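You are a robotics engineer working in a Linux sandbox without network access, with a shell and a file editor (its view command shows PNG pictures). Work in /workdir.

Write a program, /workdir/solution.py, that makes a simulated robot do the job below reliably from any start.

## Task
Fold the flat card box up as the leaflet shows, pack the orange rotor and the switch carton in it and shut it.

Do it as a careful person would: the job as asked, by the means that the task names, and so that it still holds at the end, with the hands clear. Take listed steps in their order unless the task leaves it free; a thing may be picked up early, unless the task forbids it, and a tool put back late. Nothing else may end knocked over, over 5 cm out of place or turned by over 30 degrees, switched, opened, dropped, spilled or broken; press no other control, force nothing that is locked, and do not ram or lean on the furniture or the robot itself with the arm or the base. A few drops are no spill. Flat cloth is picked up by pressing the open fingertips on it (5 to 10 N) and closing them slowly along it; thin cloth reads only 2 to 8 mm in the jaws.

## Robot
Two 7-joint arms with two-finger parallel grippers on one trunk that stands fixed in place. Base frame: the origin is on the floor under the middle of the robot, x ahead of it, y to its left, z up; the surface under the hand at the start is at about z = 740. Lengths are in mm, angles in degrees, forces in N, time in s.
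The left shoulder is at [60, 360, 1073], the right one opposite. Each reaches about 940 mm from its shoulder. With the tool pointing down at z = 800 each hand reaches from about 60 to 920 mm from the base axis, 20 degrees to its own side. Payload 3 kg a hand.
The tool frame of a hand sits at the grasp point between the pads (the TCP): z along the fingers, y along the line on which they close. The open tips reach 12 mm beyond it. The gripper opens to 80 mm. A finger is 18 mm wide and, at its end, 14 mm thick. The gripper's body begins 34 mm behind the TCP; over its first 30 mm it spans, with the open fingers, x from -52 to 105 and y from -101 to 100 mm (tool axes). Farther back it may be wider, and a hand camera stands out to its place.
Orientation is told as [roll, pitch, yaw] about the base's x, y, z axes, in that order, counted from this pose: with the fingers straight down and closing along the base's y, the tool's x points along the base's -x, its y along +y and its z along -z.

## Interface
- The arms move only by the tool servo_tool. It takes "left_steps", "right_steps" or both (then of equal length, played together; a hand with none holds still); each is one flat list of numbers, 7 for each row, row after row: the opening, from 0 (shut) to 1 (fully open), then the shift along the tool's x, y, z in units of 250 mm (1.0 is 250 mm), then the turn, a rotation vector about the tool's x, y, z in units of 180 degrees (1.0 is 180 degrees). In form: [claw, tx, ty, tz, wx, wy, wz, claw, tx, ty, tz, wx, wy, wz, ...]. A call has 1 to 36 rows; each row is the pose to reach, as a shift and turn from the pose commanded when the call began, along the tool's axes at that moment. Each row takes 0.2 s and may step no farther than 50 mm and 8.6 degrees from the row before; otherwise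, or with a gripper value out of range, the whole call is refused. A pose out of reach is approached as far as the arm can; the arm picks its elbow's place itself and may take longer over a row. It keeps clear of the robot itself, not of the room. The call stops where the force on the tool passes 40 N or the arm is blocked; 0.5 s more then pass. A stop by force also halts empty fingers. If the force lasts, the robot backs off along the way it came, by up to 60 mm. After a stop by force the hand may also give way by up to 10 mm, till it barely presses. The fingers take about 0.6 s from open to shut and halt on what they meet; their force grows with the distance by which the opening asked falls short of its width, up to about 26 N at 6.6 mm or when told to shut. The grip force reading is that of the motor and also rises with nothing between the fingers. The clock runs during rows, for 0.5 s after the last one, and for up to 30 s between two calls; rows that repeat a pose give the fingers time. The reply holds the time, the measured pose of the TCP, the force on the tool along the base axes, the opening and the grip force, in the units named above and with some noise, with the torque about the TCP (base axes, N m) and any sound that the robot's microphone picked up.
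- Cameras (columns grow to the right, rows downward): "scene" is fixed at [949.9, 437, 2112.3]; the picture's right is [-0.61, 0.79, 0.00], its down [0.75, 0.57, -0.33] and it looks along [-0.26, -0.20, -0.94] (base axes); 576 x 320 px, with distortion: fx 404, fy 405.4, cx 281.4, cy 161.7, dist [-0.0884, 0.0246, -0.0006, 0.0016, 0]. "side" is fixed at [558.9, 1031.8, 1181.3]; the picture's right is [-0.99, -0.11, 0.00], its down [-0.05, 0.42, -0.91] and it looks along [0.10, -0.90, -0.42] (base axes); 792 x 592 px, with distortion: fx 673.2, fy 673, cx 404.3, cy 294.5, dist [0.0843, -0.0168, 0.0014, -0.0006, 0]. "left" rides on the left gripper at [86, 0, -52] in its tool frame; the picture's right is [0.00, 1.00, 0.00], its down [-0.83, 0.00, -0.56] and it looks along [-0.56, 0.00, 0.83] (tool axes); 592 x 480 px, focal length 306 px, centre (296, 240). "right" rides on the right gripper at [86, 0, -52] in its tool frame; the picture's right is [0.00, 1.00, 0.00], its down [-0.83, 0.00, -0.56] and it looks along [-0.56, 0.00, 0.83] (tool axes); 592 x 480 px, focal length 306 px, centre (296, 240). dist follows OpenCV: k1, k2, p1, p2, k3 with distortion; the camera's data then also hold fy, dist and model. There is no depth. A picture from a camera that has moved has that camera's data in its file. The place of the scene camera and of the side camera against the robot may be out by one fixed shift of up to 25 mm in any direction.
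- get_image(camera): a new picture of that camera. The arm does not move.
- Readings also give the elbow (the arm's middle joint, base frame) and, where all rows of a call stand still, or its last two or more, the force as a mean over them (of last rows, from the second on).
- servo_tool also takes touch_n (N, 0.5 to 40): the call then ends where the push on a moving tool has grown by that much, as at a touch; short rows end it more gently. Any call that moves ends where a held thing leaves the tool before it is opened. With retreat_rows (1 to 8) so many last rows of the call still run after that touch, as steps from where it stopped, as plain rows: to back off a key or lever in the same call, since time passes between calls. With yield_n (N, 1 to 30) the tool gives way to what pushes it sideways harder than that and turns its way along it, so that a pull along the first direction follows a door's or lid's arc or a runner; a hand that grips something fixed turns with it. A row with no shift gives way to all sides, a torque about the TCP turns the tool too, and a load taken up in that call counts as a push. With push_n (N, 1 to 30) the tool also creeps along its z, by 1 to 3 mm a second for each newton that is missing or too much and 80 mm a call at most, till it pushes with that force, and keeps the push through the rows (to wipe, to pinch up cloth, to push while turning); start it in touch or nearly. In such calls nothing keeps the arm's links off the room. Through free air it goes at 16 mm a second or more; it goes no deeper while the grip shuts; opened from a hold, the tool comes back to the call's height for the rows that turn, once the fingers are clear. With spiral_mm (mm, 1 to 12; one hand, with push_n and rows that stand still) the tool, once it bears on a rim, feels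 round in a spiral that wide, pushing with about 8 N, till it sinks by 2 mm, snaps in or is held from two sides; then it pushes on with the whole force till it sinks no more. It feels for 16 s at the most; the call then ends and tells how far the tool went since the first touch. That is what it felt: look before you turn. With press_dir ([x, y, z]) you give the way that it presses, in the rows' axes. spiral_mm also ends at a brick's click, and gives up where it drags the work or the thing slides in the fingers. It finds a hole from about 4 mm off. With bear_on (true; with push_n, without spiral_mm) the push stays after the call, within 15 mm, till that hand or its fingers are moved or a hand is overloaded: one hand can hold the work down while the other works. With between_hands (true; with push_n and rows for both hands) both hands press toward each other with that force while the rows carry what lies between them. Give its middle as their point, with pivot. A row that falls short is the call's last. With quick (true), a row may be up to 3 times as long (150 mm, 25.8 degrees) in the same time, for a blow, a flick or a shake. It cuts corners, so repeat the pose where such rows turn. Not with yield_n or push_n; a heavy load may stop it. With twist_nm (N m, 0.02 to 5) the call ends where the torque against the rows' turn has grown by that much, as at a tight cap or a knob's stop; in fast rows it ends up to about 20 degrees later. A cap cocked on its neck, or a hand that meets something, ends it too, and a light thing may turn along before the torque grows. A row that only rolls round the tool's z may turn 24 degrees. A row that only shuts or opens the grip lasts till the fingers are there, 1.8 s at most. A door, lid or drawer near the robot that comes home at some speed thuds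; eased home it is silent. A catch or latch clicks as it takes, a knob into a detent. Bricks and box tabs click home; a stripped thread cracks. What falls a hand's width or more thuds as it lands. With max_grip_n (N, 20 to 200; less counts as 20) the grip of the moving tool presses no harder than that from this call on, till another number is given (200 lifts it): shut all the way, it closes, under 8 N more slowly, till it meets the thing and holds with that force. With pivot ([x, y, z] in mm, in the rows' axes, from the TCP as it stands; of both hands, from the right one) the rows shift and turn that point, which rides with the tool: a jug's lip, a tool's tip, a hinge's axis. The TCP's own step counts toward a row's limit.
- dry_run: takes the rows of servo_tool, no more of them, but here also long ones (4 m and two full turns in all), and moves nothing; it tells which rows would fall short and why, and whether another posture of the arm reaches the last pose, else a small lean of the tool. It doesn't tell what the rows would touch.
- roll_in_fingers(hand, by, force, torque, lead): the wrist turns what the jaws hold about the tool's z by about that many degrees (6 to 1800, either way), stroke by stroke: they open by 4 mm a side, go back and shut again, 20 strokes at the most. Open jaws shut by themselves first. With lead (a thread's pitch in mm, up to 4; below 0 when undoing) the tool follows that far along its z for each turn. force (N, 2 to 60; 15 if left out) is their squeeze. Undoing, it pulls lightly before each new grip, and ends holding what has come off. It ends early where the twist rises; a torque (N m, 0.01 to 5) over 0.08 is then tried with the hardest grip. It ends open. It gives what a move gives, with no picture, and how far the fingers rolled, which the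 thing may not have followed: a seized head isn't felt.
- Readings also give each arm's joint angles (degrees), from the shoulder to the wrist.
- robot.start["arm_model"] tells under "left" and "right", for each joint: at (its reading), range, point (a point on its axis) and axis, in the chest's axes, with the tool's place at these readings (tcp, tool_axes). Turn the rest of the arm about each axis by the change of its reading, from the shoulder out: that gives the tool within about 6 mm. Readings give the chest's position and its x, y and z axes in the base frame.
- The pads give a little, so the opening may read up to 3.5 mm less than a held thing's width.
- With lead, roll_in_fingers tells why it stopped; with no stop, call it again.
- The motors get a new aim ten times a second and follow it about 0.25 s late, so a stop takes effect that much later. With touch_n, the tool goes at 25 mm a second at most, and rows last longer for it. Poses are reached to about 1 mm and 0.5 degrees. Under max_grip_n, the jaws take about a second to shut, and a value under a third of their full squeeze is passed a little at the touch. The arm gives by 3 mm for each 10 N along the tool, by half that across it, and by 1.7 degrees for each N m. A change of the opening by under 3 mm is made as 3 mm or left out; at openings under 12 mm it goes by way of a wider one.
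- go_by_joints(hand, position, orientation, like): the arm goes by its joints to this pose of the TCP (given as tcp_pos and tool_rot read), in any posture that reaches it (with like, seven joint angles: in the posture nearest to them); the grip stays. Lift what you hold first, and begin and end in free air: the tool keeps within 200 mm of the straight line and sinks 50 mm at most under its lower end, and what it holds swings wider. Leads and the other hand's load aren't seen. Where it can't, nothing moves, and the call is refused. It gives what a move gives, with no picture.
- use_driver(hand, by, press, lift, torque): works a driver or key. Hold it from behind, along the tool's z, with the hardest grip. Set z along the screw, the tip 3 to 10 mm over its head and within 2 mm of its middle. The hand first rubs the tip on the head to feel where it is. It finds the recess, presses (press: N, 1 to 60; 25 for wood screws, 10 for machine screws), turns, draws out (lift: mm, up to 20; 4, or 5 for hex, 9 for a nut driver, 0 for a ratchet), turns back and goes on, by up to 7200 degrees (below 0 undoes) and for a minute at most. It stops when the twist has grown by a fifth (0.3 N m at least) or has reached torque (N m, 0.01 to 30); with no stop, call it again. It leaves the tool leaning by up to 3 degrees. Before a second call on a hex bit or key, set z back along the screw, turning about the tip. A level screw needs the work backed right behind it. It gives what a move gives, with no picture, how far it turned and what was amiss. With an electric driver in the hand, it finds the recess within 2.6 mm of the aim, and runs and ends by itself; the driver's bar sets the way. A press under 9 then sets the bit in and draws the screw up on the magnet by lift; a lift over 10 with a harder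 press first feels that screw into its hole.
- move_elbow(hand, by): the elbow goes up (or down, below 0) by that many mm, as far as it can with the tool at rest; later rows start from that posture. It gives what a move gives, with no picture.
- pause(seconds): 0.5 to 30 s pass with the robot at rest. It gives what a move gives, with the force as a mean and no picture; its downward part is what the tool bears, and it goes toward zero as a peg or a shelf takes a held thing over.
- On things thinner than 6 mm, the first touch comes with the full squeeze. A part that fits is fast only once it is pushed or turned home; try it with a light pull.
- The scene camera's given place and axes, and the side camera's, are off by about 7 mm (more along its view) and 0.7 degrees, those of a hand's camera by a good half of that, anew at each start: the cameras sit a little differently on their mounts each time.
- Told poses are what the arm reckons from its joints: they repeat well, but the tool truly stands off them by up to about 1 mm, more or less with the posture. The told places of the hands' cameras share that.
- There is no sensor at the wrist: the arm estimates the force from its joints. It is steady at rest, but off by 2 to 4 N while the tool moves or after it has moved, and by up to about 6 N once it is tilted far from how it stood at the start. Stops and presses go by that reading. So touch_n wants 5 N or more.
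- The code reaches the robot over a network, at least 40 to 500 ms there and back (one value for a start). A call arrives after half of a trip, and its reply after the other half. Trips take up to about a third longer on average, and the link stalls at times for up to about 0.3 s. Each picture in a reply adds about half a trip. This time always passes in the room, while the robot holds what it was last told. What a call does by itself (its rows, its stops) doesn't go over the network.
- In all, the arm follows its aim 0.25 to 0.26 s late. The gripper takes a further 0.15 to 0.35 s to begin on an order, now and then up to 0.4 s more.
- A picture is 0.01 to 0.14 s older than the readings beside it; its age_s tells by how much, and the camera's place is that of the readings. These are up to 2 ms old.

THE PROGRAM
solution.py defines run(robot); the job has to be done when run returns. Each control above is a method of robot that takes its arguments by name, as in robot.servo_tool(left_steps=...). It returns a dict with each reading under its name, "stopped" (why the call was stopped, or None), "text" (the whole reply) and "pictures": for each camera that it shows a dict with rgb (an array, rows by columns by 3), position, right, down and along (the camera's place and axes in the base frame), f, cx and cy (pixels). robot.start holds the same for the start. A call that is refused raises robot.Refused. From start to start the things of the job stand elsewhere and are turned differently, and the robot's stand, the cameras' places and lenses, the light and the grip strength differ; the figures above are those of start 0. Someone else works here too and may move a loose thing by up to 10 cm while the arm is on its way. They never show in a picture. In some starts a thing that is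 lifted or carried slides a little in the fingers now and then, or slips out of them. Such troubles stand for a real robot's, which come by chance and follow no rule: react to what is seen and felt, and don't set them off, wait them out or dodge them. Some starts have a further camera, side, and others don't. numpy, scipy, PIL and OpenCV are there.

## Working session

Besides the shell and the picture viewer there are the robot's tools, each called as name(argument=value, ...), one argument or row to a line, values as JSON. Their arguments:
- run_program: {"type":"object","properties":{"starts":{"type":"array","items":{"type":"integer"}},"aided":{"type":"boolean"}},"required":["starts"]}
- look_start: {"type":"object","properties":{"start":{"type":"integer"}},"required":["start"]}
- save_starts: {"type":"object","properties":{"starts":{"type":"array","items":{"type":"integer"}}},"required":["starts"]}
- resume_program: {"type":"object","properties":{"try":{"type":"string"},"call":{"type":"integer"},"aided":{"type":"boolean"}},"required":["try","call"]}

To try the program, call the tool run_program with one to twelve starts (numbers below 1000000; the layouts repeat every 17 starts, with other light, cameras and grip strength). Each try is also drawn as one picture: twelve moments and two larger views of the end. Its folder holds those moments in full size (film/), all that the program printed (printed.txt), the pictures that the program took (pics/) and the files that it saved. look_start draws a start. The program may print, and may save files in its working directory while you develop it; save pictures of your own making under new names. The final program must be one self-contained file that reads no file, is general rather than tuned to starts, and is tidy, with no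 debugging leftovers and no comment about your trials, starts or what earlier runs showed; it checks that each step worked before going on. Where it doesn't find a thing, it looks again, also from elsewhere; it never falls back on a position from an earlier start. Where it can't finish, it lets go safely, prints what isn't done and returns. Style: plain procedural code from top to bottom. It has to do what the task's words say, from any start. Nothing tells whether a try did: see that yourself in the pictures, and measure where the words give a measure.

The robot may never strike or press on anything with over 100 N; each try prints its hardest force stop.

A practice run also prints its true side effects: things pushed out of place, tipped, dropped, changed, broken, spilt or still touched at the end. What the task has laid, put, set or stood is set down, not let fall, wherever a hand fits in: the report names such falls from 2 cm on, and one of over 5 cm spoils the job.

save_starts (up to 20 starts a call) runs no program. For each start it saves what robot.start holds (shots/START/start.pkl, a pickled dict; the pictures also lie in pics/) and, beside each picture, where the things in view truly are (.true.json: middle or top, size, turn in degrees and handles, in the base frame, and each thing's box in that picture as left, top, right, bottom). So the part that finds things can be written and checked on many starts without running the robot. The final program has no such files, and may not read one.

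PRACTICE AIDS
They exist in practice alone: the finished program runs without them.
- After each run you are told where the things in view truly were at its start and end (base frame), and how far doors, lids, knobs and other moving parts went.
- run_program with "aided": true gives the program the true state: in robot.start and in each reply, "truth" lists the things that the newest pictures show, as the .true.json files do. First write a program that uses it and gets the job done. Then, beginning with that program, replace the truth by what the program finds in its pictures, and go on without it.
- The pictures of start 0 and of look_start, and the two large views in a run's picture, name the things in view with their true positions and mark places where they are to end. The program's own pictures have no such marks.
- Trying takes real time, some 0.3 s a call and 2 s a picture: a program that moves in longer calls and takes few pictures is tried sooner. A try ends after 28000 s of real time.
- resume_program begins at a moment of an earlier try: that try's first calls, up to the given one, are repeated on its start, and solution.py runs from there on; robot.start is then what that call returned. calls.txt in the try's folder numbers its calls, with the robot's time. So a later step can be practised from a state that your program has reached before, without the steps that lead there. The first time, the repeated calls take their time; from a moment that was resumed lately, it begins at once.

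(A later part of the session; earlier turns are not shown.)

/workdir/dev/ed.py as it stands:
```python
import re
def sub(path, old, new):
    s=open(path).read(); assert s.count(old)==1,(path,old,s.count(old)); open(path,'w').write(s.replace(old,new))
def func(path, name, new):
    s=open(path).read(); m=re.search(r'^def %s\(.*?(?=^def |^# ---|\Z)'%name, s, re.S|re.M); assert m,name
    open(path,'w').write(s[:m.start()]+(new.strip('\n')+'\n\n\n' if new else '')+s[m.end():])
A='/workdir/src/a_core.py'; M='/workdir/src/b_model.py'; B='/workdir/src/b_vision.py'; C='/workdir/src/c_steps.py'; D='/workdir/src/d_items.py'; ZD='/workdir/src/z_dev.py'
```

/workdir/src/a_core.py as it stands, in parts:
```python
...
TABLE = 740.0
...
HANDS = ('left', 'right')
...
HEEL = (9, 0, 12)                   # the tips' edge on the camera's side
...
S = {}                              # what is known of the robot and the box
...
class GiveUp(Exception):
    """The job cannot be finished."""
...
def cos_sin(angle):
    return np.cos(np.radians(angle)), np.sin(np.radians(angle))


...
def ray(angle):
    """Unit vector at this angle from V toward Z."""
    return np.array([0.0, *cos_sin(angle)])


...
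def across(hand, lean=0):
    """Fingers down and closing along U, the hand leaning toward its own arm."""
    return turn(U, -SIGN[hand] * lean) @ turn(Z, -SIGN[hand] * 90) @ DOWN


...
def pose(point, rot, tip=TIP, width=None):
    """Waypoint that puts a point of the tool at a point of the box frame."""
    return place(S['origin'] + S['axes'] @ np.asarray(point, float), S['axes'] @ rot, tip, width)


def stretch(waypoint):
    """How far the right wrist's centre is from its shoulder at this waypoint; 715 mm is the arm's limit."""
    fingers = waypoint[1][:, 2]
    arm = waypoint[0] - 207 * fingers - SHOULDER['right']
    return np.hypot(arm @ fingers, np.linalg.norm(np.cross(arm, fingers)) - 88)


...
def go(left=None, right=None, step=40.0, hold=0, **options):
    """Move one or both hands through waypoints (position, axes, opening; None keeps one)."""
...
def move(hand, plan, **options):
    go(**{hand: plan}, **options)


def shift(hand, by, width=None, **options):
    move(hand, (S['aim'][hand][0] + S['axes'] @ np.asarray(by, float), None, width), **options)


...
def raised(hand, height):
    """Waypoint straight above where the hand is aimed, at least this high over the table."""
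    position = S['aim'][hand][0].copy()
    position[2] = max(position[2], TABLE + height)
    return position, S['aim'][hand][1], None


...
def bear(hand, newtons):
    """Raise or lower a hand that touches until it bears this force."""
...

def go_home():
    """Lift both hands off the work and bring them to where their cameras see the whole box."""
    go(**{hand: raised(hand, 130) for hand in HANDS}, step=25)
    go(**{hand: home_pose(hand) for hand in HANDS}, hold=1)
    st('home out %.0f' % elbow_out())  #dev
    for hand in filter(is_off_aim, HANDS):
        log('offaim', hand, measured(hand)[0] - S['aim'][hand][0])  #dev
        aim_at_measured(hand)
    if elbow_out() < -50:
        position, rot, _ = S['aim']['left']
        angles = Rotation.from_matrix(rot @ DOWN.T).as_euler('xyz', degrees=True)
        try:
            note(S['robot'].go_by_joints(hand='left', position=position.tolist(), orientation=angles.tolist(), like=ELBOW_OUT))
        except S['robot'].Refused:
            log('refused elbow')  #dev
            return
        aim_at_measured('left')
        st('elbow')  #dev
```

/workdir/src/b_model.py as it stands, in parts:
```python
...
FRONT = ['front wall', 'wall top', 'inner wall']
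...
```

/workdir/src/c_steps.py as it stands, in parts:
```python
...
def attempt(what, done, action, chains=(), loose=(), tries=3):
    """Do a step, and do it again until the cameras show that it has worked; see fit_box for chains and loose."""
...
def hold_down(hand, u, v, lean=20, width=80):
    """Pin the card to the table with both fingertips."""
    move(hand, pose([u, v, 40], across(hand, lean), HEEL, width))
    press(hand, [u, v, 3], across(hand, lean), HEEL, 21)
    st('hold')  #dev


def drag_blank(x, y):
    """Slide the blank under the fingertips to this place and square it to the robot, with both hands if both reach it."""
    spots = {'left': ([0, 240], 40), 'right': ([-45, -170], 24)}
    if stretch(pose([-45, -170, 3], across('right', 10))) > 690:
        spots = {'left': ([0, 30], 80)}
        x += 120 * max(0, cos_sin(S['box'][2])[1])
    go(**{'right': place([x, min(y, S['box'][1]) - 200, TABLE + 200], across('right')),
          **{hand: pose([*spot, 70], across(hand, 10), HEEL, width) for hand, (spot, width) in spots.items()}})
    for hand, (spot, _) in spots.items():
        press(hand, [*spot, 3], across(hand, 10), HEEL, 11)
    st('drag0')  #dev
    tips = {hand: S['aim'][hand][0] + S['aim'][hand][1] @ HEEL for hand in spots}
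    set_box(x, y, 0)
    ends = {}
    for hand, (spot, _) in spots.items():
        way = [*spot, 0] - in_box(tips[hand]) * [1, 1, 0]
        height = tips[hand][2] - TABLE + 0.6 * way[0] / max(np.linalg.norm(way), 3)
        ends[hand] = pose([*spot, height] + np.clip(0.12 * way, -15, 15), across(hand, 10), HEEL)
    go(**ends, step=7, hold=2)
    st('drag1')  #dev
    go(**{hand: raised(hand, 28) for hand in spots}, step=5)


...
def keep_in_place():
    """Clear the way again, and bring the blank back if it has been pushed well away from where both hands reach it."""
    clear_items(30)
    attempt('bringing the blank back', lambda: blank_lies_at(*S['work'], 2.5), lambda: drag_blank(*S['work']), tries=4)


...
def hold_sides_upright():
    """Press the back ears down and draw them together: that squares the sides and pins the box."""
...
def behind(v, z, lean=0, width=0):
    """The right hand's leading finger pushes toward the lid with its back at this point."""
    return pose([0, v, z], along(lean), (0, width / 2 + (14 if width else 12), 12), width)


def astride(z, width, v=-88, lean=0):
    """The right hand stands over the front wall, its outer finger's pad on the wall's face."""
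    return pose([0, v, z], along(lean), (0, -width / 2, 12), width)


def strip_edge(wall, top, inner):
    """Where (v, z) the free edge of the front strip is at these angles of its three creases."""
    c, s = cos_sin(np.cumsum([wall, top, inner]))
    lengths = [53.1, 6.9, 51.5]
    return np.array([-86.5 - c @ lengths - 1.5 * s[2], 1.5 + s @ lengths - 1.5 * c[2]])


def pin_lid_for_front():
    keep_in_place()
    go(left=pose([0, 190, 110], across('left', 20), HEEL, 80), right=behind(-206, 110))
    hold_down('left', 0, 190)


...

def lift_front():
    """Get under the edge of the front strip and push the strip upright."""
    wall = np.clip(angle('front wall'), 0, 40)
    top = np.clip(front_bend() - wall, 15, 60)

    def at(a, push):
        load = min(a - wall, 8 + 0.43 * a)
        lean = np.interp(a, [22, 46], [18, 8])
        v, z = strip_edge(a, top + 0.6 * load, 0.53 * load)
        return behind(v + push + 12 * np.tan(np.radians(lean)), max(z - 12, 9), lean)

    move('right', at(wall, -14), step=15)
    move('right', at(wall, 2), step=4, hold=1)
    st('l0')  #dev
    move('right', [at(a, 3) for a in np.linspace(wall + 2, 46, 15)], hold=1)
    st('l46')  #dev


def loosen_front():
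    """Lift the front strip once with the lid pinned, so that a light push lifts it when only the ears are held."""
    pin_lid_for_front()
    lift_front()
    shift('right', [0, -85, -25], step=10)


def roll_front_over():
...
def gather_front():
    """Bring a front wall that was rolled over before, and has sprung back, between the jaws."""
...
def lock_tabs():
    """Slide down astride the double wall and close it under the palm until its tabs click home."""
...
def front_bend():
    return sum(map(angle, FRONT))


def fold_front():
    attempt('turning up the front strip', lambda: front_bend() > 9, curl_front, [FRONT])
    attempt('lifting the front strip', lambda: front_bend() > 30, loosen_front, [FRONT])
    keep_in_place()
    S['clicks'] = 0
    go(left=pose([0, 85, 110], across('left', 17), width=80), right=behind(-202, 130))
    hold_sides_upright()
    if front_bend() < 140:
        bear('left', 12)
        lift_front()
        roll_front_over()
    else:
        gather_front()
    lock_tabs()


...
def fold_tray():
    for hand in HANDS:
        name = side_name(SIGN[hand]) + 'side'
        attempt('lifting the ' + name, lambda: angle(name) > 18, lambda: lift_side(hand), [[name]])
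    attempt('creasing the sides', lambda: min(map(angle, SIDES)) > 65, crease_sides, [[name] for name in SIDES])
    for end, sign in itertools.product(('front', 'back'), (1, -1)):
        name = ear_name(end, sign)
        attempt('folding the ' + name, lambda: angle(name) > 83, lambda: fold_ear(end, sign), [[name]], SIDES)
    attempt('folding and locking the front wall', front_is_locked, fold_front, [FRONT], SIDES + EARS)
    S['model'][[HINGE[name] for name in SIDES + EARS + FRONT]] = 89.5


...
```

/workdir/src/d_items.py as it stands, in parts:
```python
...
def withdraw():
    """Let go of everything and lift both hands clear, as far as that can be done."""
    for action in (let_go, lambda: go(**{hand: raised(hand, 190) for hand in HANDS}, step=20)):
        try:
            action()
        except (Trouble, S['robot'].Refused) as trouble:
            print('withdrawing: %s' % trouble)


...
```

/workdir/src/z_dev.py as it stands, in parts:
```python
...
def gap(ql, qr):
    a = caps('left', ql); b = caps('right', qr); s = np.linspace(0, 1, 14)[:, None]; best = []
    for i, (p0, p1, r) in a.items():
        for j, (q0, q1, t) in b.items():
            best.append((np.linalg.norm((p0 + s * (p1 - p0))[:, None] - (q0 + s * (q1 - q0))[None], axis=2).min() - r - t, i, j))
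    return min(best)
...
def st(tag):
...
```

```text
truly, at the start (base frame, mm): flat card box middle [655.0, -17.0, 741.0], turned -7.0 degrees; orange rotor middle [915.0, -151.0, 749.0], turned -81.0 degrees; flat card box inside top [655.0, -15.0, 743.0], turned -7.0 degrees; switch carton middle [570.0, -297.0, 749.0], turned 144.0 degrees; flat card box left back ear middle [550.0, 109.0, 741.0], turned to 0.0 degrees (shut 90.0, open 0.0); flat card box back wall middle [668.0, 96.0, 741.0], turned to -0.0 degrees (shut 90.0, open 0.0); flat card box left lid wing middle [574.0, 219.0, 741.0], turned to 0.0 degrees (shut 90.0, open 0.0); flat card box lid middle [680.0, 203.0, 741.0], turned to 0.0 degrees (shut 90.0, open 0.0); flat card box left side middle [537.0, -3.0, 741.0], turned to 0.0 degrees (shut 90.0, open 0.0); flat card box inner wall middle [635.0, -188.0, 741.0], turned to -0.0 degrees (shut 90.0, open 0.0); flat card box wall top middle [639.0, -159.0, 741.0], turned to -0.0 degrees (shut 90.0, open 0.0); flat card box right back ear middle [785.0, 82.0, 741.0], turned to 0.0 degrees (shut 90.0, open 0.0); flat card box right lid wing middle [787.0, 194.0, 741.0], turned to 0.0 degrees (shut 90.0, open 0.0); flat card box front wall middle [642.0, -129.0, 741.0], turned to -0.0 degrees (shut 90.0, open 0.0); flat card box lid flap middle [692.0, 306.0, 741.0], turned to 0.0 degrees (shut 90.0, open 0.0); flat card box left front ear middle [525.0, -115.0, 741.0], turned to -0.0 degrees (shut 90.0, open 0.0)
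truly, at the end (base frame, mm): flat card box middle [598.0, 88.0, 741.0], turned 0.0 degrees; orange rotor middle [633.0, 115.0, 752.0], turned -45.0 degrees; flat card box inside top [598.0, 90.0, 743.0], turned 0.0 degrees; switch carton middle [558.0, 67.0, 752.0], turned -90.0 degrees; flat card box wall top middle [598.0, 5.0, 795.0], turned to 82.3 degrees (shut 90.0, open 0.0); flat card box front wall middle [598.0, 1.0, 768.0], turned to 89.5 degrees (shut 90.0, open 0.0); flat card box lid flap middle [598.0, 13.0, 770.0], turned to 86.9 degrees (shut 90.0, open 0.0); flat card box inner wall middle [598.0, 8.0, 769.0], turned to 96.8 degrees (shut 90.0, open 0.0); flat card box left front ear middle [535.0, 5.0, 768.0], turned to 89.6 degrees (shut 90.0, open 0.0); flat card box right front ear middle [660.0, 4.0, 768.0], turned to 89.6 degrees (shut 90.0, open 0.0); flat card box lid middle [598.0, 95.0, 793.0], turned to 92.9 degrees (shut 90.0, open 0.0); flat card box left lid wing middle [511.0, 92.0, 773.0], turned to 88.6 degrees (shut 90.0, open 0.0); flat card box right lid wing middle [686.0, 92.0, 773.0], turned to 89.4 degrees (shut 90.0, open 0.0); flat card box left side middle [507.0, 88.0, 768.0], turned to 89.4 degrees (shut 90.0, open 0.0); flat card box right side middle [690.0, 88.0, 768.0], turned to 89.4 degrees (shut 90.0, open 0.0); flat card box back wall middle [599.0, 176.0, 768.0], turned to 87.8 degrees (shut 90.0, open 0.0)
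truly, parts that move: flat card box left back ear turns from 90 (shut) to 0 (open) degrees: 0 at the start, -1.7 to 169 on the way, 89.9 at the end; flat card box back wall turns from 90 (shut) to 0 (open) degrees: -0 at the start, -0.2 to 90.5 on the way, 87.8 at the end; flat card box left lid wing turns from 90 (shut) to 0 (open) degrees: 0 at the start, 0 to 166.5 on the way, 88.6 at the end; flat card box lid turns from 90 (shut) to 0 (open) degrees: 0 at the start, -0.6 to 92.9 on the way, 92.9 at the end; flat card box left side turns from 90 (shut) to 0 (open) degrees: 0 at the start, -1.7 to 135.7 on the way, 89.4 at the end; flat card box inner wall turns from 90 (shut) to 0 (open) degrees: -0 at the start, -0 to 108 on the way, 96.8 at the end; flat card box wall top turns from 90 (shut) to 0 (open) degrees: -0 at the start, -0.2 to 87.2 on the way, 82.3 at the end; flat card box right back ear turns from 90 (shut) to 0 (open) degrees: 0 at the start, -0.4 to 167.7 on the way, 89.9 at the end
The box is folded, packed and shut.

start 61: the program ran to its end; ended at 837 s after 460 calls; force stops 0; side effects: none; picture: runs/080_start61/film.png
truly, at the start (base frame, mm): flat card box middle [644.0, 115.0, 741.0], turned 8.0 degrees; orange rotor middle [599.0, -127.0, 749.0], turned -50.0 degrees; flat card box inside top [644.0, 117.0, 743.0], turned 8.0 degrees; switch carton middle [620.0, -261.0, 749.0], turned -137.0 degrees; flat card box back wall middle [629.0, 228.0, 741.0], turned to -0.0 degrees (shut 90.0, open 0.0); flat card box right side middle [762.0, 131.0, 741.0], turned to 0.0 degrees (shut 90.0, open 0.0); flat card box right back ear middle [746.0, 243.0, 741.0], turned to 0.0 degrees (shut 90.0, open 0.0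); flat card box left side middle [527.0, 100.0, 741.0], turned to 0.0 degrees (shut 90.0, open 0.0); flat card box left back ear middle [512.0, 211.0, 741.0], turned to 0.0 degrees (shut 90.0, open 0.0); leaflet middle [915.0, 144.0, 873.0], turned -90.0 degrees; flat card box front wall middle [659.0, 3.0, 741.0], turned to -0.0 degrees (shut 90.0, open 0.0); flat card box lid middle [615.0, 335.0, 741.0], turned to 0.0 degrees (shut 90.0, open 0.0); flat card box right lid wing middle [721.0, 352.0, 741.0], turned to 0.0 degrees (shut 90.0, open 0.0); flat card box right front ear middle [776.0, 20.0, 741.0], turned to -0.0 degrees (shut 90.0, open 0.0); flat card box wall top middle [663.0, -26.0, 741.0], turned to -0.0 degrees (shut 90.0, open 0.0); flat card box inner wall middle [667.0, -56.0, 741.0], turned to -0.0 degrees (shut 90.0, open 0.0)
truly, at the end (base frame, mm): flat card box middle [457.0, 174.0, 741.0], turned 0.0 degrees; orange rotor middle [490.0, 203.0, 752.0], turned 45.0 degrees; flat card box inside top [457.0, 175.0, 743.0], turned 0.0 degrees; switch carton middle [417.0, 154.0, 752.0], turned -91.0 degrees; flat card box wall top middle [457.0, 90.0, 795.0], turned to 89.3 degrees (shut 90.0, open 0.0); flat card box lid flap middle [457.0, 99.0, 774.0], turned to 87.7 degrees (shut 90.0, open 0.0); flat card box front wall middle [457.0, 87.0, 768.0], turned to 89.5 degrees (shut 90.0, open 0.0); flat card box inner wall middle [457.0, 94.0, 768.0], turned to 90.0 degrees (shut 90.0, open 0.0); flat card box left front ear middle [394.0, 90.0, 768.0], turned to 89.6 degrees (shut 90.0, open 0.0); flat card box right front ear middle [519.0, 90.0, 768.0], turned to 89.6 degrees (shut 90.0, open 0.0); flat card box lid middle [457.0,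 181.0, 795.0], turned to 92.0 degrees (shut 90.0, open 0.0); flat card box left lid wing middle [369.0, 177.0, 774.0], turned to 88.1 degrees (shut 90.0, open 0.0); flat card box right lid wing middle [544.0, 177.0, 774.0], turned to 89.9 degrees (shut 90.0, open 0.0); flat card box left side middle [365.0, 174.0, 768.0], turned to 89.2 degrees (shut 90.0, open 0.0); flat card box right side middle [549.0, 174.0, 768.0], turned to 89.2 degrees (shut 90.0, open 0.0); flat card box back wall middle [457.0, 261.0, 768.0], turned to 87.6 degrees (shut 90.0, open 0.0)
truly, parts that move: flat card box back wall turns from 90 (shut) to 0 (open) degrees: -0 at the start, -0.2 to 90.5 on the way, 87.6 at the end; flat card box right side turns from 90 (shut) to 0 (open) degrees: 0 at the start, 0 to 134.5 on the way, 89.2 at the end; flat card box right back ear turns from 90 (shut) to 0 (open) degrees: 0 at the start, -0.4 to 168.4 on the way, 89.5 at the end; flat card box left side turns from 90 (shut) to 0 (open) degrees: 0 at the start, 0 to 135.2 on the way, 89.2 at the end; flat card box left back ear turns from 90 (shut) to 0 (open) degrees: 0 at the start, -1.2 to 172 on the way, 89.5 at the end; flat card box front wall turns from 90 (shut) to 0 (open) degrees: -0 at the start, -0 to 90.5 on the way, 89.5 at the end; flat card box lid turns from 90 (shut) to 0 (open) degrees: 0 at the start, -1 to 92 on the way, 92 at the end; flat card box right lid wing turns from 90 (shut) to 0 (open) degrees: 0 at the start, 0 to 168.6 on the way, 89.9 at the end
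packing the carton: the carton is not in the fingers
The box is folded, packed and shut.
```

```bash
cd /workdir; for s in 51 52 55 56 58; do echo "# $s"; grep -A14 '^turniup' runs/080_start$s/log.txt | grep -v -E 'wing|flap|packi|inside|slidi|raisi|shutt|offaim' | cut -c1-120 | sed 's/ t=[0-9]*//; s/folding and locking the front wall//; s/the force on the tool passed its limit//'; done; for s in 53 54 57 60 61; do grep -E '^(turniup|liftifront|foldiand)' runs/080_start$s/log.txt | cut -d' ' -f8- | tr '\n' '|'; echo; done
```

```text
# 51
turniupfrontstrip #183 box 600 147 2.0 wt=16 
liftifrontstrip #197 box 600 147 2.1 fw=18 wt=20 
TROUBLE  stopped in row 12 (right hand):  at 40 
foldiandlockifrontwall #241 box 602 150 2.0 Ns=87 Fs=89 fw=87 wt=98 iw=90 
# 52
turniupfrontstrip #180 box 462 173 0.8 wt=20 
liftifrontstrip #194 box 462 173 0.8 wt=41 
TROUBLE  stopped in row 3 (right hand):  at 49 N
foldiandlockifrontwall #226 box 464 182 0.3 FF=90 fw=52 wt=10 iw=36 
foldiandlockifrontwall #272 box 465 184 0.2 Ns=87 Fs=90 fw=89 wt=71 iw=57 
foldiandlockifrontwall #323 box 454 187 -0.2 wt=98 iw=89 
GIVEUP 
# 55
turniupfrontstrip #180 box 498 158 0.7 wt=25 iw=-4 
liftifrontstrip #193 box 498 159 0.7 fw=33 wt=1 iw=2 
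foldiandlockifrontwall #252 box 500 155 0.6 Ns=70 fw=0 wt=86 iw=82 
foldiandlockifrontwall #304 box 501 145 0.6 wt=95 iw=73 
foldiandlockifrontwall #356 box 503 136 0.6 wt=85 iw=82 
GIVEUP 
# 56
turniupfrontstrip #232 box 598 147 1.7 wt=19 
liftifrontstrip #246 box 599 148 1.7 wt=35 iw=17 
TROUBLE  stopped in row 3 (right hand):  at 69 N
foldiandlockifrontwall #297 box 597 124 2.7 Ns=79 Fs=78 FF=92 fw=50 wt=72 iw=37 
foldiandlockifrontwall #341 box 599 128 3.1 Ns=88 Fs=88 FF=85 fw=88 wt=60 iw=109 
# 58
turniupfrontstrip #172 box 597 145 0.5 wt=17 
liftifrontstrip #186 box 597 145 0.5 fw=16 
TROUBLE  stopped in row 5 (right hand):  at 42 N
foldiandlockifrontwall #216 box 601 176 1.0 iw=53 
bringblankback #230 box 601 145 1.6 
foldiandlockifrontwall #289 box 602 158 2.1 wt=36 iw=1 
foldiandlockifrontwall #351 box 603 164 2.3 fw=4 wt=-4 iw=64 
GIVEUP 
wt=23 |fw=34 wt=-1 |fw=9 wt=24 |Ns=87 Fs=89 NF=84 fw=88 wt=97 iw=90 |
wt=19 |wt=35 iw=17 |Ns=88 Fs=88 fw=88 wt=97 iw=90 |
wt=18 |wt=35 iw=17 |Ns=87 Fs=90 FF=83 fw=88 wt=63 iw=110 |
wt=22 iw=-4 |wt=17 iw=35 |Ns=88 Fs=88 FF=84 fw=87 wt=98 iw=90 |
wt=18 |wt=35 iw=17 |Ns=88 Fs=89 fw=88 wt=90 iw=98 |
```

```bash
cd /workdir; dev/D 080_start52 181 224 110 | sed -E 's/sw[-0-9\/]+ //' | grep -v home; dev/D 080_start55 181 222 110 | sed -E 's/sw[-0-9\/]+ //' | grep -v home;  dev/D 080_start58 173 214 110 | sed -E 's/sw[-0-9\/]+ //' | grep -v home; dev/D 080_start56 246 295 110 | sed -E 's/sw[-0-9\/]+ //' | grep -v home;
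```

```text
hold #186 L 0 181 6.1 F -6 -2 21 w80 R -1 -218 110.5 F -2 0 0 
l0 #188 L 0 181 6.1 F -6 -1 21 w80 R 0 -203 5.9 F 0 -5 2 
l46 #189 L 0 181 6.1 F -4 -1 20 w80 R -1 -128 84.4 F 0 -2 1 
== liftifrontstrip #194 box 462 173 0.8 wt=41 
ears held #207 L 2 84 42.6 F -5 0 20 w48 R -1 -214 130.5 F 0 2 1 
l0 #211 L 2 85 44.1 F -5 0 15 w49 R -1 -189 23.8 F 1 0 0 
l46 #212 L 2 85 44.3 F -3 -1 15 w49 R -1 -106 78.8 F -1 -4 1 
psi25 #218 L 2 84 42.1 F -5 -3 23 w48 R -1 -77 62.7 F -1 -2 8 w42 
 >> stopped in row 3 (right hand): the force on the tool passed its limit at 49 N 
trouble #221 L 3 86 45.3 F -3 0 10 w50 R 0 -66 56.9 F 1 -3 5 w38 
hold #185 L 0 181 6.1 F -6 -4 20 w80 R 0 -218 110.2 F 0 0 -1 
l0 #187 L 0 182 6.2 F -4 0 18 w80 R 1 -202 6.0 F -1 -7 3 
l46 #188 L 0 182 6.2 F -4 0 18 w80 R 1 -127 85.0 F 1 -4 1 
== liftifrontstrip #193 box 498 159 0.7 fw=33 wt=1 iw=2 
ears held #206 L 1 85 43.8 F -6 0 22 w49 R 0 -214 130.5 F -2 -1 -1 
l0 #210 L 1 85 45.3 F -4 1 14 w50 R 1 -180 59.8 F -2 -8 4 
l46 #211 L 1 85 45.2 F -3 0 15 w50 R 1 -148 83.3 F 0 -5 3 
psi25 #216 L 2 86 43.3 F -4 1 20 w49 R 0 -76 60.5 F -1 -1 2 w42 
B z30 w38 #218 L 2 86 43.2 F -4 1 20 w49 R 1 -68 33.6 F -1 -2 5 w39 gap21 block-body 
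B z24 w30 #219 L 2 86 43.2 F -4 1 20 w49 R 1 -72 26.0 F -1 -1 4 w29 gap20 block-body 
B z15 w27 #220 L 2 86 43.2 F -4 1 20 w49 R 1 -73 17.6 F 0 0 5 w26 
hold #178 L -1 181 5.9 F -7 0 22 w80 R 0 -218 110.8 F 2 0 0 
l0 #180 L -1 182 5.8 F -5 1 21 w80 R 1 -204 5.8 F 1 -6 1 
l46 #181 L 0 182 5.8 F -4 1 21 w80 R 1 -131 85.0 F 1 -2 0 
== liftifrontstrip #186 box 597 145 0.5 fw=16 
ears held #199 L 1 85 42.5 F -4 -1 20 w48 R 0 -213 130.5 F 2 0 0 
l0 #203 L 1 85 43.8 F 0 0 14 w48 R 0 -191 34.3 F 1 -2 1 
l46 #204 L 1 86 43.9 F -1 4 16 w49 R 1 -128 84.6 F 3 -4 1 
psi25 #209 L 1 84 42.3 F -2 -1 19 w48 R 0 -77 60.2 F 2 -1 1 w42 
 >> stopped in row 5 (right hand): the force on the tool passed its limit at 42 N 
trouble #211 L 3 86 44.7 F 1 -1 7 w49 R 4 -70 52.8 F 1 -3 6 w38 
== liftifrontstrip #246 box 599 148 1.7 wt=35 iw=17 
ears held #260 L 1 85 42.7 F -7 2 21 w47 R 0 -214 130.8 F -2 1 -1 
l0 #265 L 1 85 44.9 F -1 0 12 w49 R 0 -184 32.8 F 0 -4 4 
l46 #266 L 1 86 44.6 F -1 0 12 w49 R 1 -96 76.4 F -1 -1 4 
psi25 #272 L 1 85 42.2 F -1 1 19 w47 R 0 -77 61.9 F -1 -2 5 w42 
B z30 w38 #274 L 1 85 42.2 F -2 3 18 w47 R 0 -68 34.6 F -1 1 4 w40 gap20 block-body 
B z24 w30 #275 L 1 85 41.8 F -2 2 18 w47 R 1 -72 28.6 F 0 -2 8 w31 gap20 block-body 
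 >> stopped in row 5 (right hand): the held thing left the tool
B z15 w27 #277 L 2 85 42.6 F -4 -1 30 w52 R 1 -74 18.2 F -3 -2 5 w28 gap22 block-body 
B z14 w22 #280 L -1 144 89.3 F 0 -1 -1 w52 R 2 -74 16.5 F 1 4 4 w24 
B z14 w17 #281 L -1 144 89.3 F -1 -1 -1 w52 R 1 -76 16.9 F -1 4 6 w22 
B z13 w13 #282 L -1 144 89.4 F -1 -1 -1 w52 R 1 -78 16.6 F -1 4 7 w22 
B z8 w13 #283 L -1 145 90.0 F -1 -1 -1 w52 R 1 -78 16.6 F -4 0 17 w22 
z15 w13.0 #284 L -1 145 89.8 F -1 -1 -1 w52 R 1 -80 16.8 F -1 3 5 w21 
z15 w7.5 #285 L -1 145 89.8 F -1 -1 -1 w52 R 1 -80 16.8 F -1 3 5 w21 
z0 w7.5 #286 L -1 145 90.3 F -1 -1 -1 w52 R 2 -79 16.3 F -11 -4 33 w20 
z1 w13.0 #287 L -1 145 90.3 F -1 -1 -1 w52 R 2 -79 16.3 F -11 -4 31 w20 
z-1 w13.0 #288 L -1 145 90.3 F -1 -1 -1 w52 R 2 -79 15.9 F -10 -5 32 w20 
z15 w13.0 #289 L -1 145 89.7 F -1 -1 -1 w52 R 1 -80 16.0 F 1 3 3 w18 
z15 w6.0 #290 L -1 145 89.8 F -1 -1 -1 w52 R 1 -81 16.0 F 0 0 4 w14 
z0 w6.0 #291 L -1 145 90.2 F -1 -1 -1 w52 R 3 -80 14.8 F -9 -6 29 w14 
 >> stopped in row 3 (right hand): the force on the tool passed its limit at 69 N 
trouble #292 L 0 145 89.7 F 0 0 -2 w52 R 2 -80 11.4 F 0 1 1 w14 
```

```bash
cd /workdir; cat > src/extra.py <<'EOF'

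def roll_front_over():
    def over(a, radius, lean):
        return behind(*(np.array([0, -85.5, 54.6]) + radius * ray(a) + 1.5 * ray(a + 90))[1:], lean, 42)
    move('right', behind(-115, 92, 8, 0), step=8); st('r0')
    move('right', [behind(-115, 92, 8, width) for width in np.repeat(range(0, 43, 7), 2)], step=8, hold=2); st('r1')
    bear('left', 22)
    move('right', behind(-100, 96, 10, 42), step=8); st('r2')
    move('right', over(80, 43, 12), step=8, hold=1); st('r3')
    for p in (over(65, 43, 16), over(45, 43, 22), over(25, 45, 26)):
        move('right', p, step=5); st('r4')
    bear('left', 18)
    for p in [astride(46, 42, -89, 20), astride(43, 42, -88, 14), astride(37, 42, -87.5, 8)]:
        move('right', p, step=3); st('r5')
    raise GiveUp('test')
EOF
./mk vision 080_start58:186 080_start58:172 080_start52:194 080_start52:180 080_start55:193 080_start55:180 080_start56:246 080_start56:232
```

```text
(no output)
```

resume_program(
  try="080_start58",
  call=186,
  aided=true,
)

```text
start 58: the program ran to its end; ended at 355 s after 37 calls; force stops 0; side effects: none; picture: runs/081_start58/film.png
truly, at the start (base frame, mm): flat card box middle [670.0, 101.0, 741.0], turned 1.0 degrees; orange rotor middle [851.0, -262.0, 749.0], turned 47.0 degrees; flat card box inside top [670.0, 102.0, 743.0], turned 1.0 degrees; switch carton middle [685.0, -197.0, 749.0], turned -79.0 degrees; flat card box back wall middle [669.0, 214.0, 741.0], turned to -0.0 degrees (shut 90.0, open 0.0); flat card box left back ear middle [551.0, 212.0, 741.0], turned to 0.0 degrees (shut 90.0, open 0.0); flat card box left side middle [552.0, 99.0, 741.0], turned to 0.0 degrees (shut 90.0, open 0.0); flat card box lid middle [668.0, 322.0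, 741.0], turned to 0.0 degrees (shut 90.0, open 0.0); flat card box inner wall middle [672.0, -72.0, 741.0], turned to -0.0 degrees (shut 90.0, open 0.0); flat card box left lid wing middle [560.0, 324.0, 741.0], turned to 0.0 degrees (shut 90.0, open 0.0); flat card box right back ear middle [787.0, 215.0, 741.0], turned to 0.0 degrees (shut 90.0, open 0.0); flat card box wall top middle [672.0, -43.0, 741.0], turned to -0.0 degrees (shut 90.0, open 0.0); flat card box right side middle [788.0, 102.0, 741.0], turned to 0.0 degrees (shut 90.0, open 0.0); flat card box right lid wing middle [775.0, 327.0, 741.0], turned to 0.0 degrees (shut 90.0, open 0.0); flat card box front wall middle [672.0, -13.0, 741.0], turned to -0.0 degrees (shut 90.0, open 0.0); flat card box left front ear middle [554.0, -13.0, 741.0], turned to -0.0 degrees (shut 90.0, open 0.0)
truly, at the end (base frame, mm): flat card box middle [599.0, 157.0, 741.0], turned 0.0 degrees; orange rotor middle [851.0, -262.0, 749.0], turned 47.0 degrees; flat card box inside top [599.0, 159.0, 743.0], turned 0.0 degrees; switch carton middle [685.0, -197.0, 749.0], turned -79.0 degrees; flat card box inner wall middle [600.0, 15.0, 787.0], turned to 3.7 degrees (shut 90.0, open 0.0); flat card box left front ear middle [530.0, 71.0, 774.0], turned to 84.9 degrees (shut 90.0, open 0.0); flat card box right back ear middle [669.0, 240.0, 775.0], turned to 91.3 degrees (shut 90.0, open 0.0); flat card box left back ear middle [529.0, 241.0, 774.0], turned to 89.2 degrees (shut 90.0, open 0.0); flat card box right front ear middle [670.0, 72.0, 775.0], turned to 85.4 degrees (shut 90.0, open 0.0); flat card box wall top middle [600.0, 18.0, 757.0], turned to 65.7 degrees (shut 90.0, open 0.0); flat card box front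 wall middle [600.0, 45.0, 748.0], turned to 13.5 degrees (shut 90.0, open 0.0); flat card box back wall middle [599.0, 270.0, 741.0], turned to -0.0 degrees (shut 90.0, open 0.0); flat card box right side middle [697.0, 158.0, 767.0], turned to 75.3 degrees (shut 90.0, open 0.0); flat card box left side middle [501.0, 157.0, 767.0], turned to 75.8 degrees (shut 90.0, open 0.0); flat card box lid middle [598.0, 378.0, 741.0], turned to 0.0 degrees (shut 90.0, open 0.0); flat card box right lid wing middle [706.0, 382.0, 742.0], turned to 0.1 degrees (shut 90.0, open 0.0)
truly, parts that move: flat card box back wall turns from 90 (shut) to 0 (open) degrees: -0 at the start, -0.2 to 6.6 on the way, -0 at the end; flat card box left back ear turns from 90 (shut) to 0 (open) degrees: 0 at the start, -2 to 168.9 on the way, 89.2 at the end; flat card box left side turns from 90 (shut) to 0 (open) degrees: 0 at the start, -1.2 to 135.9 on the way, 75.8 at the end; flat card box lid turns from 90 (shut) to 0 (open) degrees: 0 at the start, 0 to 1 on the way, 0 at the end; flat card box inner wall turns from 90 (shut) to 0 (open) degrees: -0 at the start, -0 to 16.5 on the way, 3.7 at the end; flat card box left lid wing turns from 90 (shut) to 0 (open) degrees: 0 at the start, 0 to 0.1 on the way, 0.1 at the end; flat card box right back ear turns from 90 (shut) to 0 (open) degrees: 0 at the start, -1.2 to 169 on the way, 91.3 at the end; flat card box wall top turns from 90 (shut) to 0 (open) degrees: -0 at the start, -0.2 to 117.3 on the way, 65.7 at the end
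Not done: test, and all that follows it.
```

```bash
cd /workdir; dev/R 081_start58 1 16 | sed -E 's/L [-0-9. ]+F [-0-9 ]+w[0-9]+ //'
```

```text
ears held #202 R -1 -214 130.6 F 4 0 -1 | 1 0 y0 Ns=92 Fs=90 NF=85 FF=85 NB=88 FB=91 fw=2 wt=37 iw=4
l0 #207 R 0 -193 34.4 F 2 -2 0 | 1 0 y0 Ns=90 Fs=89 wt=41
l46 #208 R 0 -129 84.4 F 3 -3 0 | 1 0 y0 t5 NB=91 FB=93 fw=20 wt=79 iw=11 bw=5
r0 #209 R 0 -128 90.0 F 4 -3 0 | 1 0 y0 t6 NB=92 FB=94 wt=77 bw=6
r1 #210 R 0 -151 86.9 F 2 -1 1 w41 | 1 0 y0 t5 wt=76
r2 #214 R 0 -136 89.5 F 3 -1 -2 w41 | 1 1 y0 t7 Fs=90 NF=86 fw=26 wt=82
r3 #215 R 0 -115 90.8 F 2 0 0 w42 | 1 0 y0 t4 Ns=92 NF=88 fw=18 wt=65 iw=6 bw=4
r4 #216 R 0 -103 84.8 F 3 -1 1 w42 | 1 0 y0 t2 NB=90 FB=93 fw=22 wt=74 iw=8 bw=2
r4 #217 R 0 -90 73.7 F 2 -2 2 w42 | 2 0 y0 NB=89 FB=92 wt=92 iw=11 bw=0
r4 #218 R 0 -78 60.7 F 1 0 1 w42 | 2 0 y0 fw=19 wt=114
r5 #219 R 0 -73 57.3 F -3 -8 7 w43 | 2 0 y0 NF=90 FF=91 fw=22 wt=116
r5 #220 R 1 -71 55.0 F -1 -10 12 w43 | 2 0 y0 NF=91 FF=92
r5 #221 R 1 -70 52.4 F -7 -11 24 w44 | 2 1 y0 NF=92 FF=93 wt=117 iw=10
```

```bash
cd /workdir; rm src/extra.py; cp -r src dev/src_bak_081; cat > /tmp/e1.py <<'EOF'
exec(open('/workdir/dev/ed.py').read())
func(C,'pin_lid_for_front','''
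def pin_floor():
    """Hold the floor down between the sides, or it would rise with the front strip."""
    keep_in_place()
    go(left=pose([0, 15, 110], across('left', 12), HEEL, 40), right=behind(-206, 110))
    hold_down('left', 0, 15, 12, 40)
''')
sub(C,"    pin_lid_for_front()\n    d, z","    pin_floor()\n    d, z")
func(C,'lift_front','''
def lift_front(first, width):
    """Get under the edge of the front strip and push the wall upright, along its arc from the angle first on."""
    def at(a, push):
        load = min(a, 8 + 0.43 * a, 28)
        v, z = strip_edge(a, 17 + 0.6 * load, 0.5 * load)
        c, s = cos_sin(a + 17 + 1.1 * load)
        return behind(v + push + min(4, 12 * c / s), max(z - 12, 9), 18, width)

    move('right', at(first, -14), step=15)
    move('right', at(first, 2), step=4, hold=1)
    st('l0')  #dev
    for lo, hi in ((first + 2, 30), (32, 50), (52, 70)):  #dev
        move('right', [at(a, 3) for a in np.arange(lo, hi, 3)]); st('l%d' % hi)  #dev
    first = 69  #dev
    move('right', [at(a, 3) for a in np.arange(first + 2, 86, 3)], hold=2)
    st('l85')  #dev
''')
func(C,'loosen_front','''
def loosen_front():
    """Crease the front wall with the floor pinned, so that it comes up easily when only the ears are held."""
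    pin_floor()
    lift_front(0, 0)
    shift('right', [0, -120, 0], step=10)
''')
func(C,'roll_front_over','''
def roll_front_over():
    """Lift the strip with open jaws and roll its inner wall over the ears."""
    def over(a, radius, lean):
        return behind(*(np.array([0, -85.5, 54.6]) + radius * ray(a) + 1.5 * ray(a + 90))[1:], lean, 42)

    lift_front(18, 42)
    bear('left', 22)
    move('right', [over(45, 43, 22), over(25, 45, 26)], step=5, hold=1)
    st('psi25')  #dev
''')
func(C,'fold_front','''
def fold_front():
    attempt('turning up the front strip', lambda: front_bend() > 9, curl_front, [FRONT])
    attempt('creasing the front wall', lambda: front_bend() > 40, loosen_front, [FRONT])
    keep_in_place()
    S['clicks'] = 0
    go(left=pose([0, 85, 110], across('left', 17), width=80), right=behind(-202, 130))
    hold_sides_upright()
    if front_bend() < 140:
        roll_front_over()
    else:
        gather_front()
    lock_tabs()
''')
EOF
python3 /tmp/e1.py; cat > src/extra.py <<'EOF'

def fold_lid(): raise GiveUp('test')
EOF
grep -H 'foldinearbackear' runs/080_start5[12568]/log.txt runs/072_start4[46]/log.txt | cut -c1-70; cat > dev/RR <<'EOF'
#!/bin/bash
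# right-hand only compact detail
/workdir/dev/R $1 ${2:-1} ${3:-50} 200 | grep -v '^home' | sed -E 's/L [-0-9. ]+F ([-0-9 ]+) w[0-9]+ /L(\1) /; s/#[0-9]+ //; s/gap[0-9]+ [a-z0-9-]+ //; s/stopped in //' | cut -c1-${4:-125}
EOF
chmod +x dev/RR; ./mk vision 080_start58:172 080_start52:180 080_start55:180 080_start56:232 072_start44:171
```

```text
runs/080_start51/log.txt:foldinearbackear #163 t=269 box 599 145 2.0 N
runs/080_start52/log.txt:foldinearbackear #160 t=249 box 462 172 0.8 N
runs/080_start55/log.txt:foldinearbackear #160 t=317 box 498 156 0.7 N
runs/080_start56/log.txt:foldinearbackear #212 t=393 box 598 145 1.7 N
runs/080_start58/log.txt:foldinearbackear #152 t=243 box 596 143 0.5 N
runs/072_start44/log.txt:foldinearbackear #151 t=292 box 469 175 1.1 N
runs/072_start46/log.txt:foldinearbackear #196 t=304 box 549 147 2.0 N
```

resume_program(
  try="080_start58",
  call=172,
  aided=true,
)

```text
start 58: the program ran to its end; ended at 758 s after 278 calls; force stops 1, the hardest at 40 N; side effects: none; picture: runs/082_start58/film.png
truly, at the start (base frame, mm): flat card box middle [670.0, 101.0, 741.0], turned 1.0 degrees; orange rotor middle [851.0, -262.0, 749.0], turned 47.0 degrees; flat card box inside top [670.0, 102.0, 743.0], turned 1.0 degrees; switch carton middle [685.0, -197.0, 749.0], turned -79.0 degrees; flat card box back wall middle [669.0, 214.0, 741.0], turned to -0.0 degrees (shut 90.0, open 0.0); flat card box left back ear middle [551.0, 212.0, 741.0], turned to 0.0 degrees (shut 90.0, open 0.0); flat card box left side middle [552.0, 99.0, 741.0], turned to 0.0 degrees (shut 90.0, open 0.0); flat card box lid middle [668.0, 322.0, 741.0], turned to 0.0 degrees (shut 90.0, open 0.0); flat card box inner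 wall middle [672.0, -72.0, 741.0], turned to -0.0 degrees (shut 90.0, open 0.0); flat card box left lid wing middle [560.0, 324.0, 741.0], turned to 0.0 degrees (shut 90.0, open 0.0); flat card box right back ear middle [787.0, 215.0, 741.0], turned to 0.0 degrees (shut 90.0, open 0.0); flat card box wall top middle [672.0, -43.0, 741.0], turned to -0.0 degrees (shut 90.0, open 0.0); flat card box right side middle [788.0, 102.0, 741.0], turned to 0.0 degrees (shut 90.0, open 0.0); flat card box right lid wing middle [775.0, 327.0, 741.0], turned to 0.0 degrees (shut 90.0, open 0.0); flat card box front wall middle [672.0, -13.0, 741.0], turned to -0.0 degrees (shut 90.0, open 0.0); flat card box left front ear middle [554.0, -13.0, 741.0], turned to -0.0 degrees (shut 90.0, open 0.0)
truly, at the end (base frame, mm): flat card box middle [592.0, 138.0, 742.0], turned -2.0 degrees; orange rotor middle [851.0, -262.0, 749.0], turned 47.0 degrees; flat card box inside top [592.0, 140.0, 743.0], turned -2.0 degrees; switch carton middle [685.0, -197.0, 749.0], turned -79.0 degrees; flat card box right front ear middle [660.0, 51.0, 775.0], turned to 85.1 degrees (shut 90.0, open 0.0); flat card box left front ear middle [520.0, 55.0, 774.0], turned to 84.7 degrees (shut 90.0, open 0.0); flat card box inner wall middle [587.0, -31.0, 764.0], turned to 0.9 degrees (shut 90.0, open 0.0); flat card box wall top middle [588.0, -3.0, 754.0], turned to 8.0 degrees (shut 90.0, open 0.0); flat card box front wall middle [589.0, 26.0, 747.0], turned to 12.0 degrees (shut 90.0, open 0.0); flat card box lid middle [599.0, 360.0, 741.0], turned to 0.0 degrees (shut 90.0, open 0.0); flat card box lid flap middle [602.0, 463.0, 742.0], turned to 0.0 degrees (shut 90.0, open 0.0); flat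 card box left lid wing middle [492.0, 366.0, 742.0], turned to 0.1 degrees (shut 90.0, open 0.0); flat card box right side middle [690.0, 135.0, 767.0], turned to 75.3 degrees (shut 90.0, open 0.0); flat card box right lid wing middle [707.0, 360.0, 742.0], turned to 0.1 degrees (shut 90.0, open 0.0); flat card box left side middle [494.0, 141.0, 767.0], turned to 75.7 degrees (shut 90.0, open 0.0); flat card box back wall middle [596.0, 252.0, 742.0], turned to -0.1 degrees (shut 90.0, open 0.0)
truly, parts that move: flat card box back wall turns from 90 (shut) to 0 (open) degrees: -0 at the start, -0.2 to 0.3 on the way, -0.1 at the end; flat card box left back ear turns from 90 (shut) to 0 (open) degrees: 0 at the start, -2 to 168.9 on the way, 86.2 at the end; flat card box left side turns from 90 (shut) to 0 (open) degrees: 0 at the start, -1.2 to 135.9 on the way, 75.7 at the end; flat card box lid turns from 90 (shut) to 0 (open) degrees: 0 at the start, 0 to 0.2 on the way, 0 at the end; flat card box inner wall turns from 90 (shut) to 0 (open) degrees: -0 at the start, -2.7 to 16.5 on the way, 0.9 at the end; flat card box left lid wing turns from 90 (shut) to 0 (open) degrees: 0 at the start, 0 to 0.1 on the way, 0.1 at the end; flat card box right back ear turns from 90 (shut) to 0 (open) degrees: 0 at the start, -1.2 to 169 on the way, 89.9 at the end; flat card box wall top turns from 90 (shut) to 0 (open) degrees: -0 at the start, -0.2 to 39.9 on the way, 8 at the end
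creasing the front wall: a pose is out of reach
creasing the front wall: a pose is out of reach
lifting the hands: stopped in row 5 (right hand): the force on the tool passed its limit at 40 N
creasing the front wall: a pose is out of reach
Not done: folding and locking the front wall, and all that follows it.
```

```bash
cd /workdir; dev/RR 082_start58 1 44
```

```text
hold L(-5 4 20) R -1 -217 110.5 F 2 0 0 | 0 -1 y0 Ns=74 Fs=74 NF=85 FF=85 NB=89 FB=91 wt=15 iw=3
l0 L(-4 4 20) R 0 -204 5.6 F 0 -6 2 | 0 -1 y0 
l30 L(-4 4 20) R 1 -163 64.8 F 0 -3 0 | 0 0 y0 fw=24 wt=38 iw=14
l50 L(-4 4 20) R 1 -132 83.4 F 4 -1 1 | 0 0 y0 fw=46 wt=40
l70 L(-4 4 20) R 0 -100 89.9 F 2 -2 2 | 0 0 y0 fw=68 wt=39 iw=12
 >> right hand out of reach, approached as far as the arm can: row 4 (row 4: the arm would meet the other arm; short by 4.0 m
trouble L(-4 4 20) R 0 -84 88.2 F 2 -2 2 | 1 0 y0 fw=77
== creasfrontwall box 597 231 0.6 e -0.1 0.8 0.3 Ns=74/74 Fs=73/74 NF=85/78 FF=85/80 NB=89/89 FB=91/91 fw=36/36 wt=15/20 iw=7
drag0 L(0 1 10) R -45 -162 4.3 F 0 -5 12 w25 | -1 12 y-1 fw=0 wt=2 iw=-3
drag1 L(-1 4 9) R -45 -170 4.3 F 5 3 11 w25 | 0 7 y-2 wt=1 iw=-1
== bringblankback box 592 147 -1.8 e 0.0 0.3 0.3 fw=36/11 wt=15/9 
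ears held L(-5 1 21) R 0 -214 128.0 F 3 1 1 | 0 -1 y-2 Ns=92 Fs=90 NB=88 fw=1
l0 L(-3 0 21) R 0 -202 38.3 F 2 0 0 w42 | 1 0 y-2 
l30 L(-3 0 21) R 0 -183 56.0 F 2 1 -2 w42 | 1 0 y-2 
l50 L(-3 1 20) R 0 -153 74.4 F 1 0 1 w42 | 1 0 y-2 
l70 L(-2 0 20) R 0 -122 79.9 F 2 -1 0 w42 | 1 0 y-2 
l85 L(-2 1 20) R 0 -99 76.0 F 2 1 1 w42 | 1 0 y-2 
psi25 L(-3 1 22) R 0 -77 57.8 F 1 -1 0 w42 | 1 0 y-2 
B z30 w38 L(-2 0 22) R -1 -68 29.9 F 3 1 0 w39 | 2 0 y-2 
B z24 w30 L(-2 0 22) R 0 -72 22.4 F 1 2 1 w30 | 2 0 y-2 Fs=91
B z15 w27 L(-2 0 22) R -1 -74 13.5 F 1 1 1 w28 | 2 0 y-2 
B z14 w22 L(1 0 0) R 0 -76 12.2 F 2 1 1 w22 | 0 -1 y-2 Ns=76 Fs=75 fw=11
B z14 w17 L(1 0 0) R 0 -78 12.0 F 2 1 2 w18 | 0 -1 y-2 
B z13 w13 L(1 0 1) R 0 -80 11.2 F 2 1 1 w14 | 0 -1 y-2 
B z8 w13 L(1 0 0) R 0 -80 6.2 F 3 0 1 w14 | 0 -1 y-2 
z15 w13.0 L(1 0 0) R 0 -81 13.0 F 3 1 0 w14 | 0 -1 y-2 
z15 w7.5 L(1 0 1) R 0 -81 13.0 F 3 1 0 w7 | 0 -1 y-2 
z0 w7.5 L(1 0 1) R 1 -81 2.8 F 0 -2 9 w7 | 1 0 y-2 fw=2
z1 w13.0 L(1 0 1) R 1 -81 2.8 F 1 0 8 w13 | 1 -2 y-2 fw=1
z-1 w13.0 L(1 0 1) R 1 -81 3.0 F 0 -3 12 w13 | 1 -2 y-2 
z15 w13.0 L(1 0 0) R 0 -81 12.7 F 2 0 0 w13 | 0 -3 y-2 fw=11
z15 w6.0 L(1 0 1) R 0 -81 12.8 F 2 0 0 w6 | 0 -3 y-2 
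z0 w6.0 L(1 1 0) R 0 -80 3.0 F 1 -3 9 w7 | 0 -3 y-2 fw=4
z1 w13.0 L(1 1 0) R 0 -80 3.0 F 1 0 6 w12 | 0 -5 y-2 fw=3
z-1 w13.0 L(1 1 0) R 0 -80 2.9 F 0 -1 10 w13 | 0 -5 y-2 
z15 w13.0 L(1 1 0) R 0 -81 13.2 F 2 0 -1 w13 | 0 -6 y-2 fw=11
z15 w8.5 L(1 1 0) R 0 -81 13.2 F 2 0 -1 w10 | 0 -6 y-2 
z0 w8.5 L(1 1 1) R 1 -81 2.9 F 0 -2 8 w10 | 0 -5 y-2 fw=4
z1 w13.0 L(1 1 0) R 1 -80 2.8 F 2 0 6 w13 | 0 -6 y-2 
z-1 w13.0 L(1 1 0) R 1 -80 2.8 F 0 -1 10 w13 | 0 -6 y-2 
z15 w13.0 L(1 0 0) R 0 -81 12.8 F 3 1 -1 w13 | 0 -7 y-2 fw=11
```

```bash
cd /workdir; cat > /tmp/e1.py <<'EOF'
exec(open('/workdir/dev/ed.py').read())
func(C,'lift_front','''
def lift_front(first, last, width):
    """Get under the edge of the front strip and push the wall up along its arc, from one angle to the other."""
    def at(a, push):
        load = min(a, 8 + 0.43 * a, 28)
        v, z = strip_edge(a, 17 + 0.6 * load, 0.5 * load)
        c, s = cos_sin(a + 17 + 1.1 * load)
        return behind(v + push + min(4, 12 * c / s), max(z - 12, 9), 18, width)

    move('right', at(first, -14), step=15)
    move('right', at(first, 2), step=4, hold=1)
    st('l0')  #dev
    move('right', [at(a, 3) for a in np.linspace(first + 2, last, 24)], hold=2)
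    st('l%d' % last)  #dev
''')
sub(C,"lift_front(0, 0)","lift_front(0, 70, 0)")
sub(C,"shift('right', [0, -120, 0], step=10)","shift('right', [0, -100, -10], step=10)")
sub(C,"lift_front(18, 42)","lift_front(18, 85, 42)")
sub(C,"lambda: front_bend() > 40","lambda: strip_edge(*map(angle, FRONT))[1] > 55")
sub(C,'''    if stretch(pose([-45, -170, 3], across('right', 10))) > 690:
        spots = {'left': ([0, 30], 80)}''','''    if front_bend() > 9 or stretch(pose([-45, -170, 3], across('right', 10))) > 690:
        spots = {'left': ([0, 20], 80)}''')
sub(A,'''    go(**{hand: raised(hand, 130) for hand in HANDS}, step=25)
    go(**{hand: home_pose''','''    lift_hands(130)
    go(**{hand: home_pose''')
sub(A,'''def go_home():''','''def lift_hands(height):
    """Raise both hands to at least this height; they rise together, since one may stand over the other."""
    heights = {hand: S['aim'][hand][0][2] - TABLE for hand in HANDS}
    rise = height - min(heights.values())
    go(**{hand: raised(hand, min(heights[hand] + rise, height + 90)) for hand in HANDS}, step=25)


def go_home():''')
sub(D,"lambda: go(**{hand: raised(hand, 190) for hand in HANDS}, step=20)","lambda: lift_hands(170)")
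EOF
python3 /tmp/e1.py; ./mk vision 080_start58:172 080_start52:160 080_start55:160 080_start56:212 072_start44:151 080_start51:163
```

```text
(no output)
```

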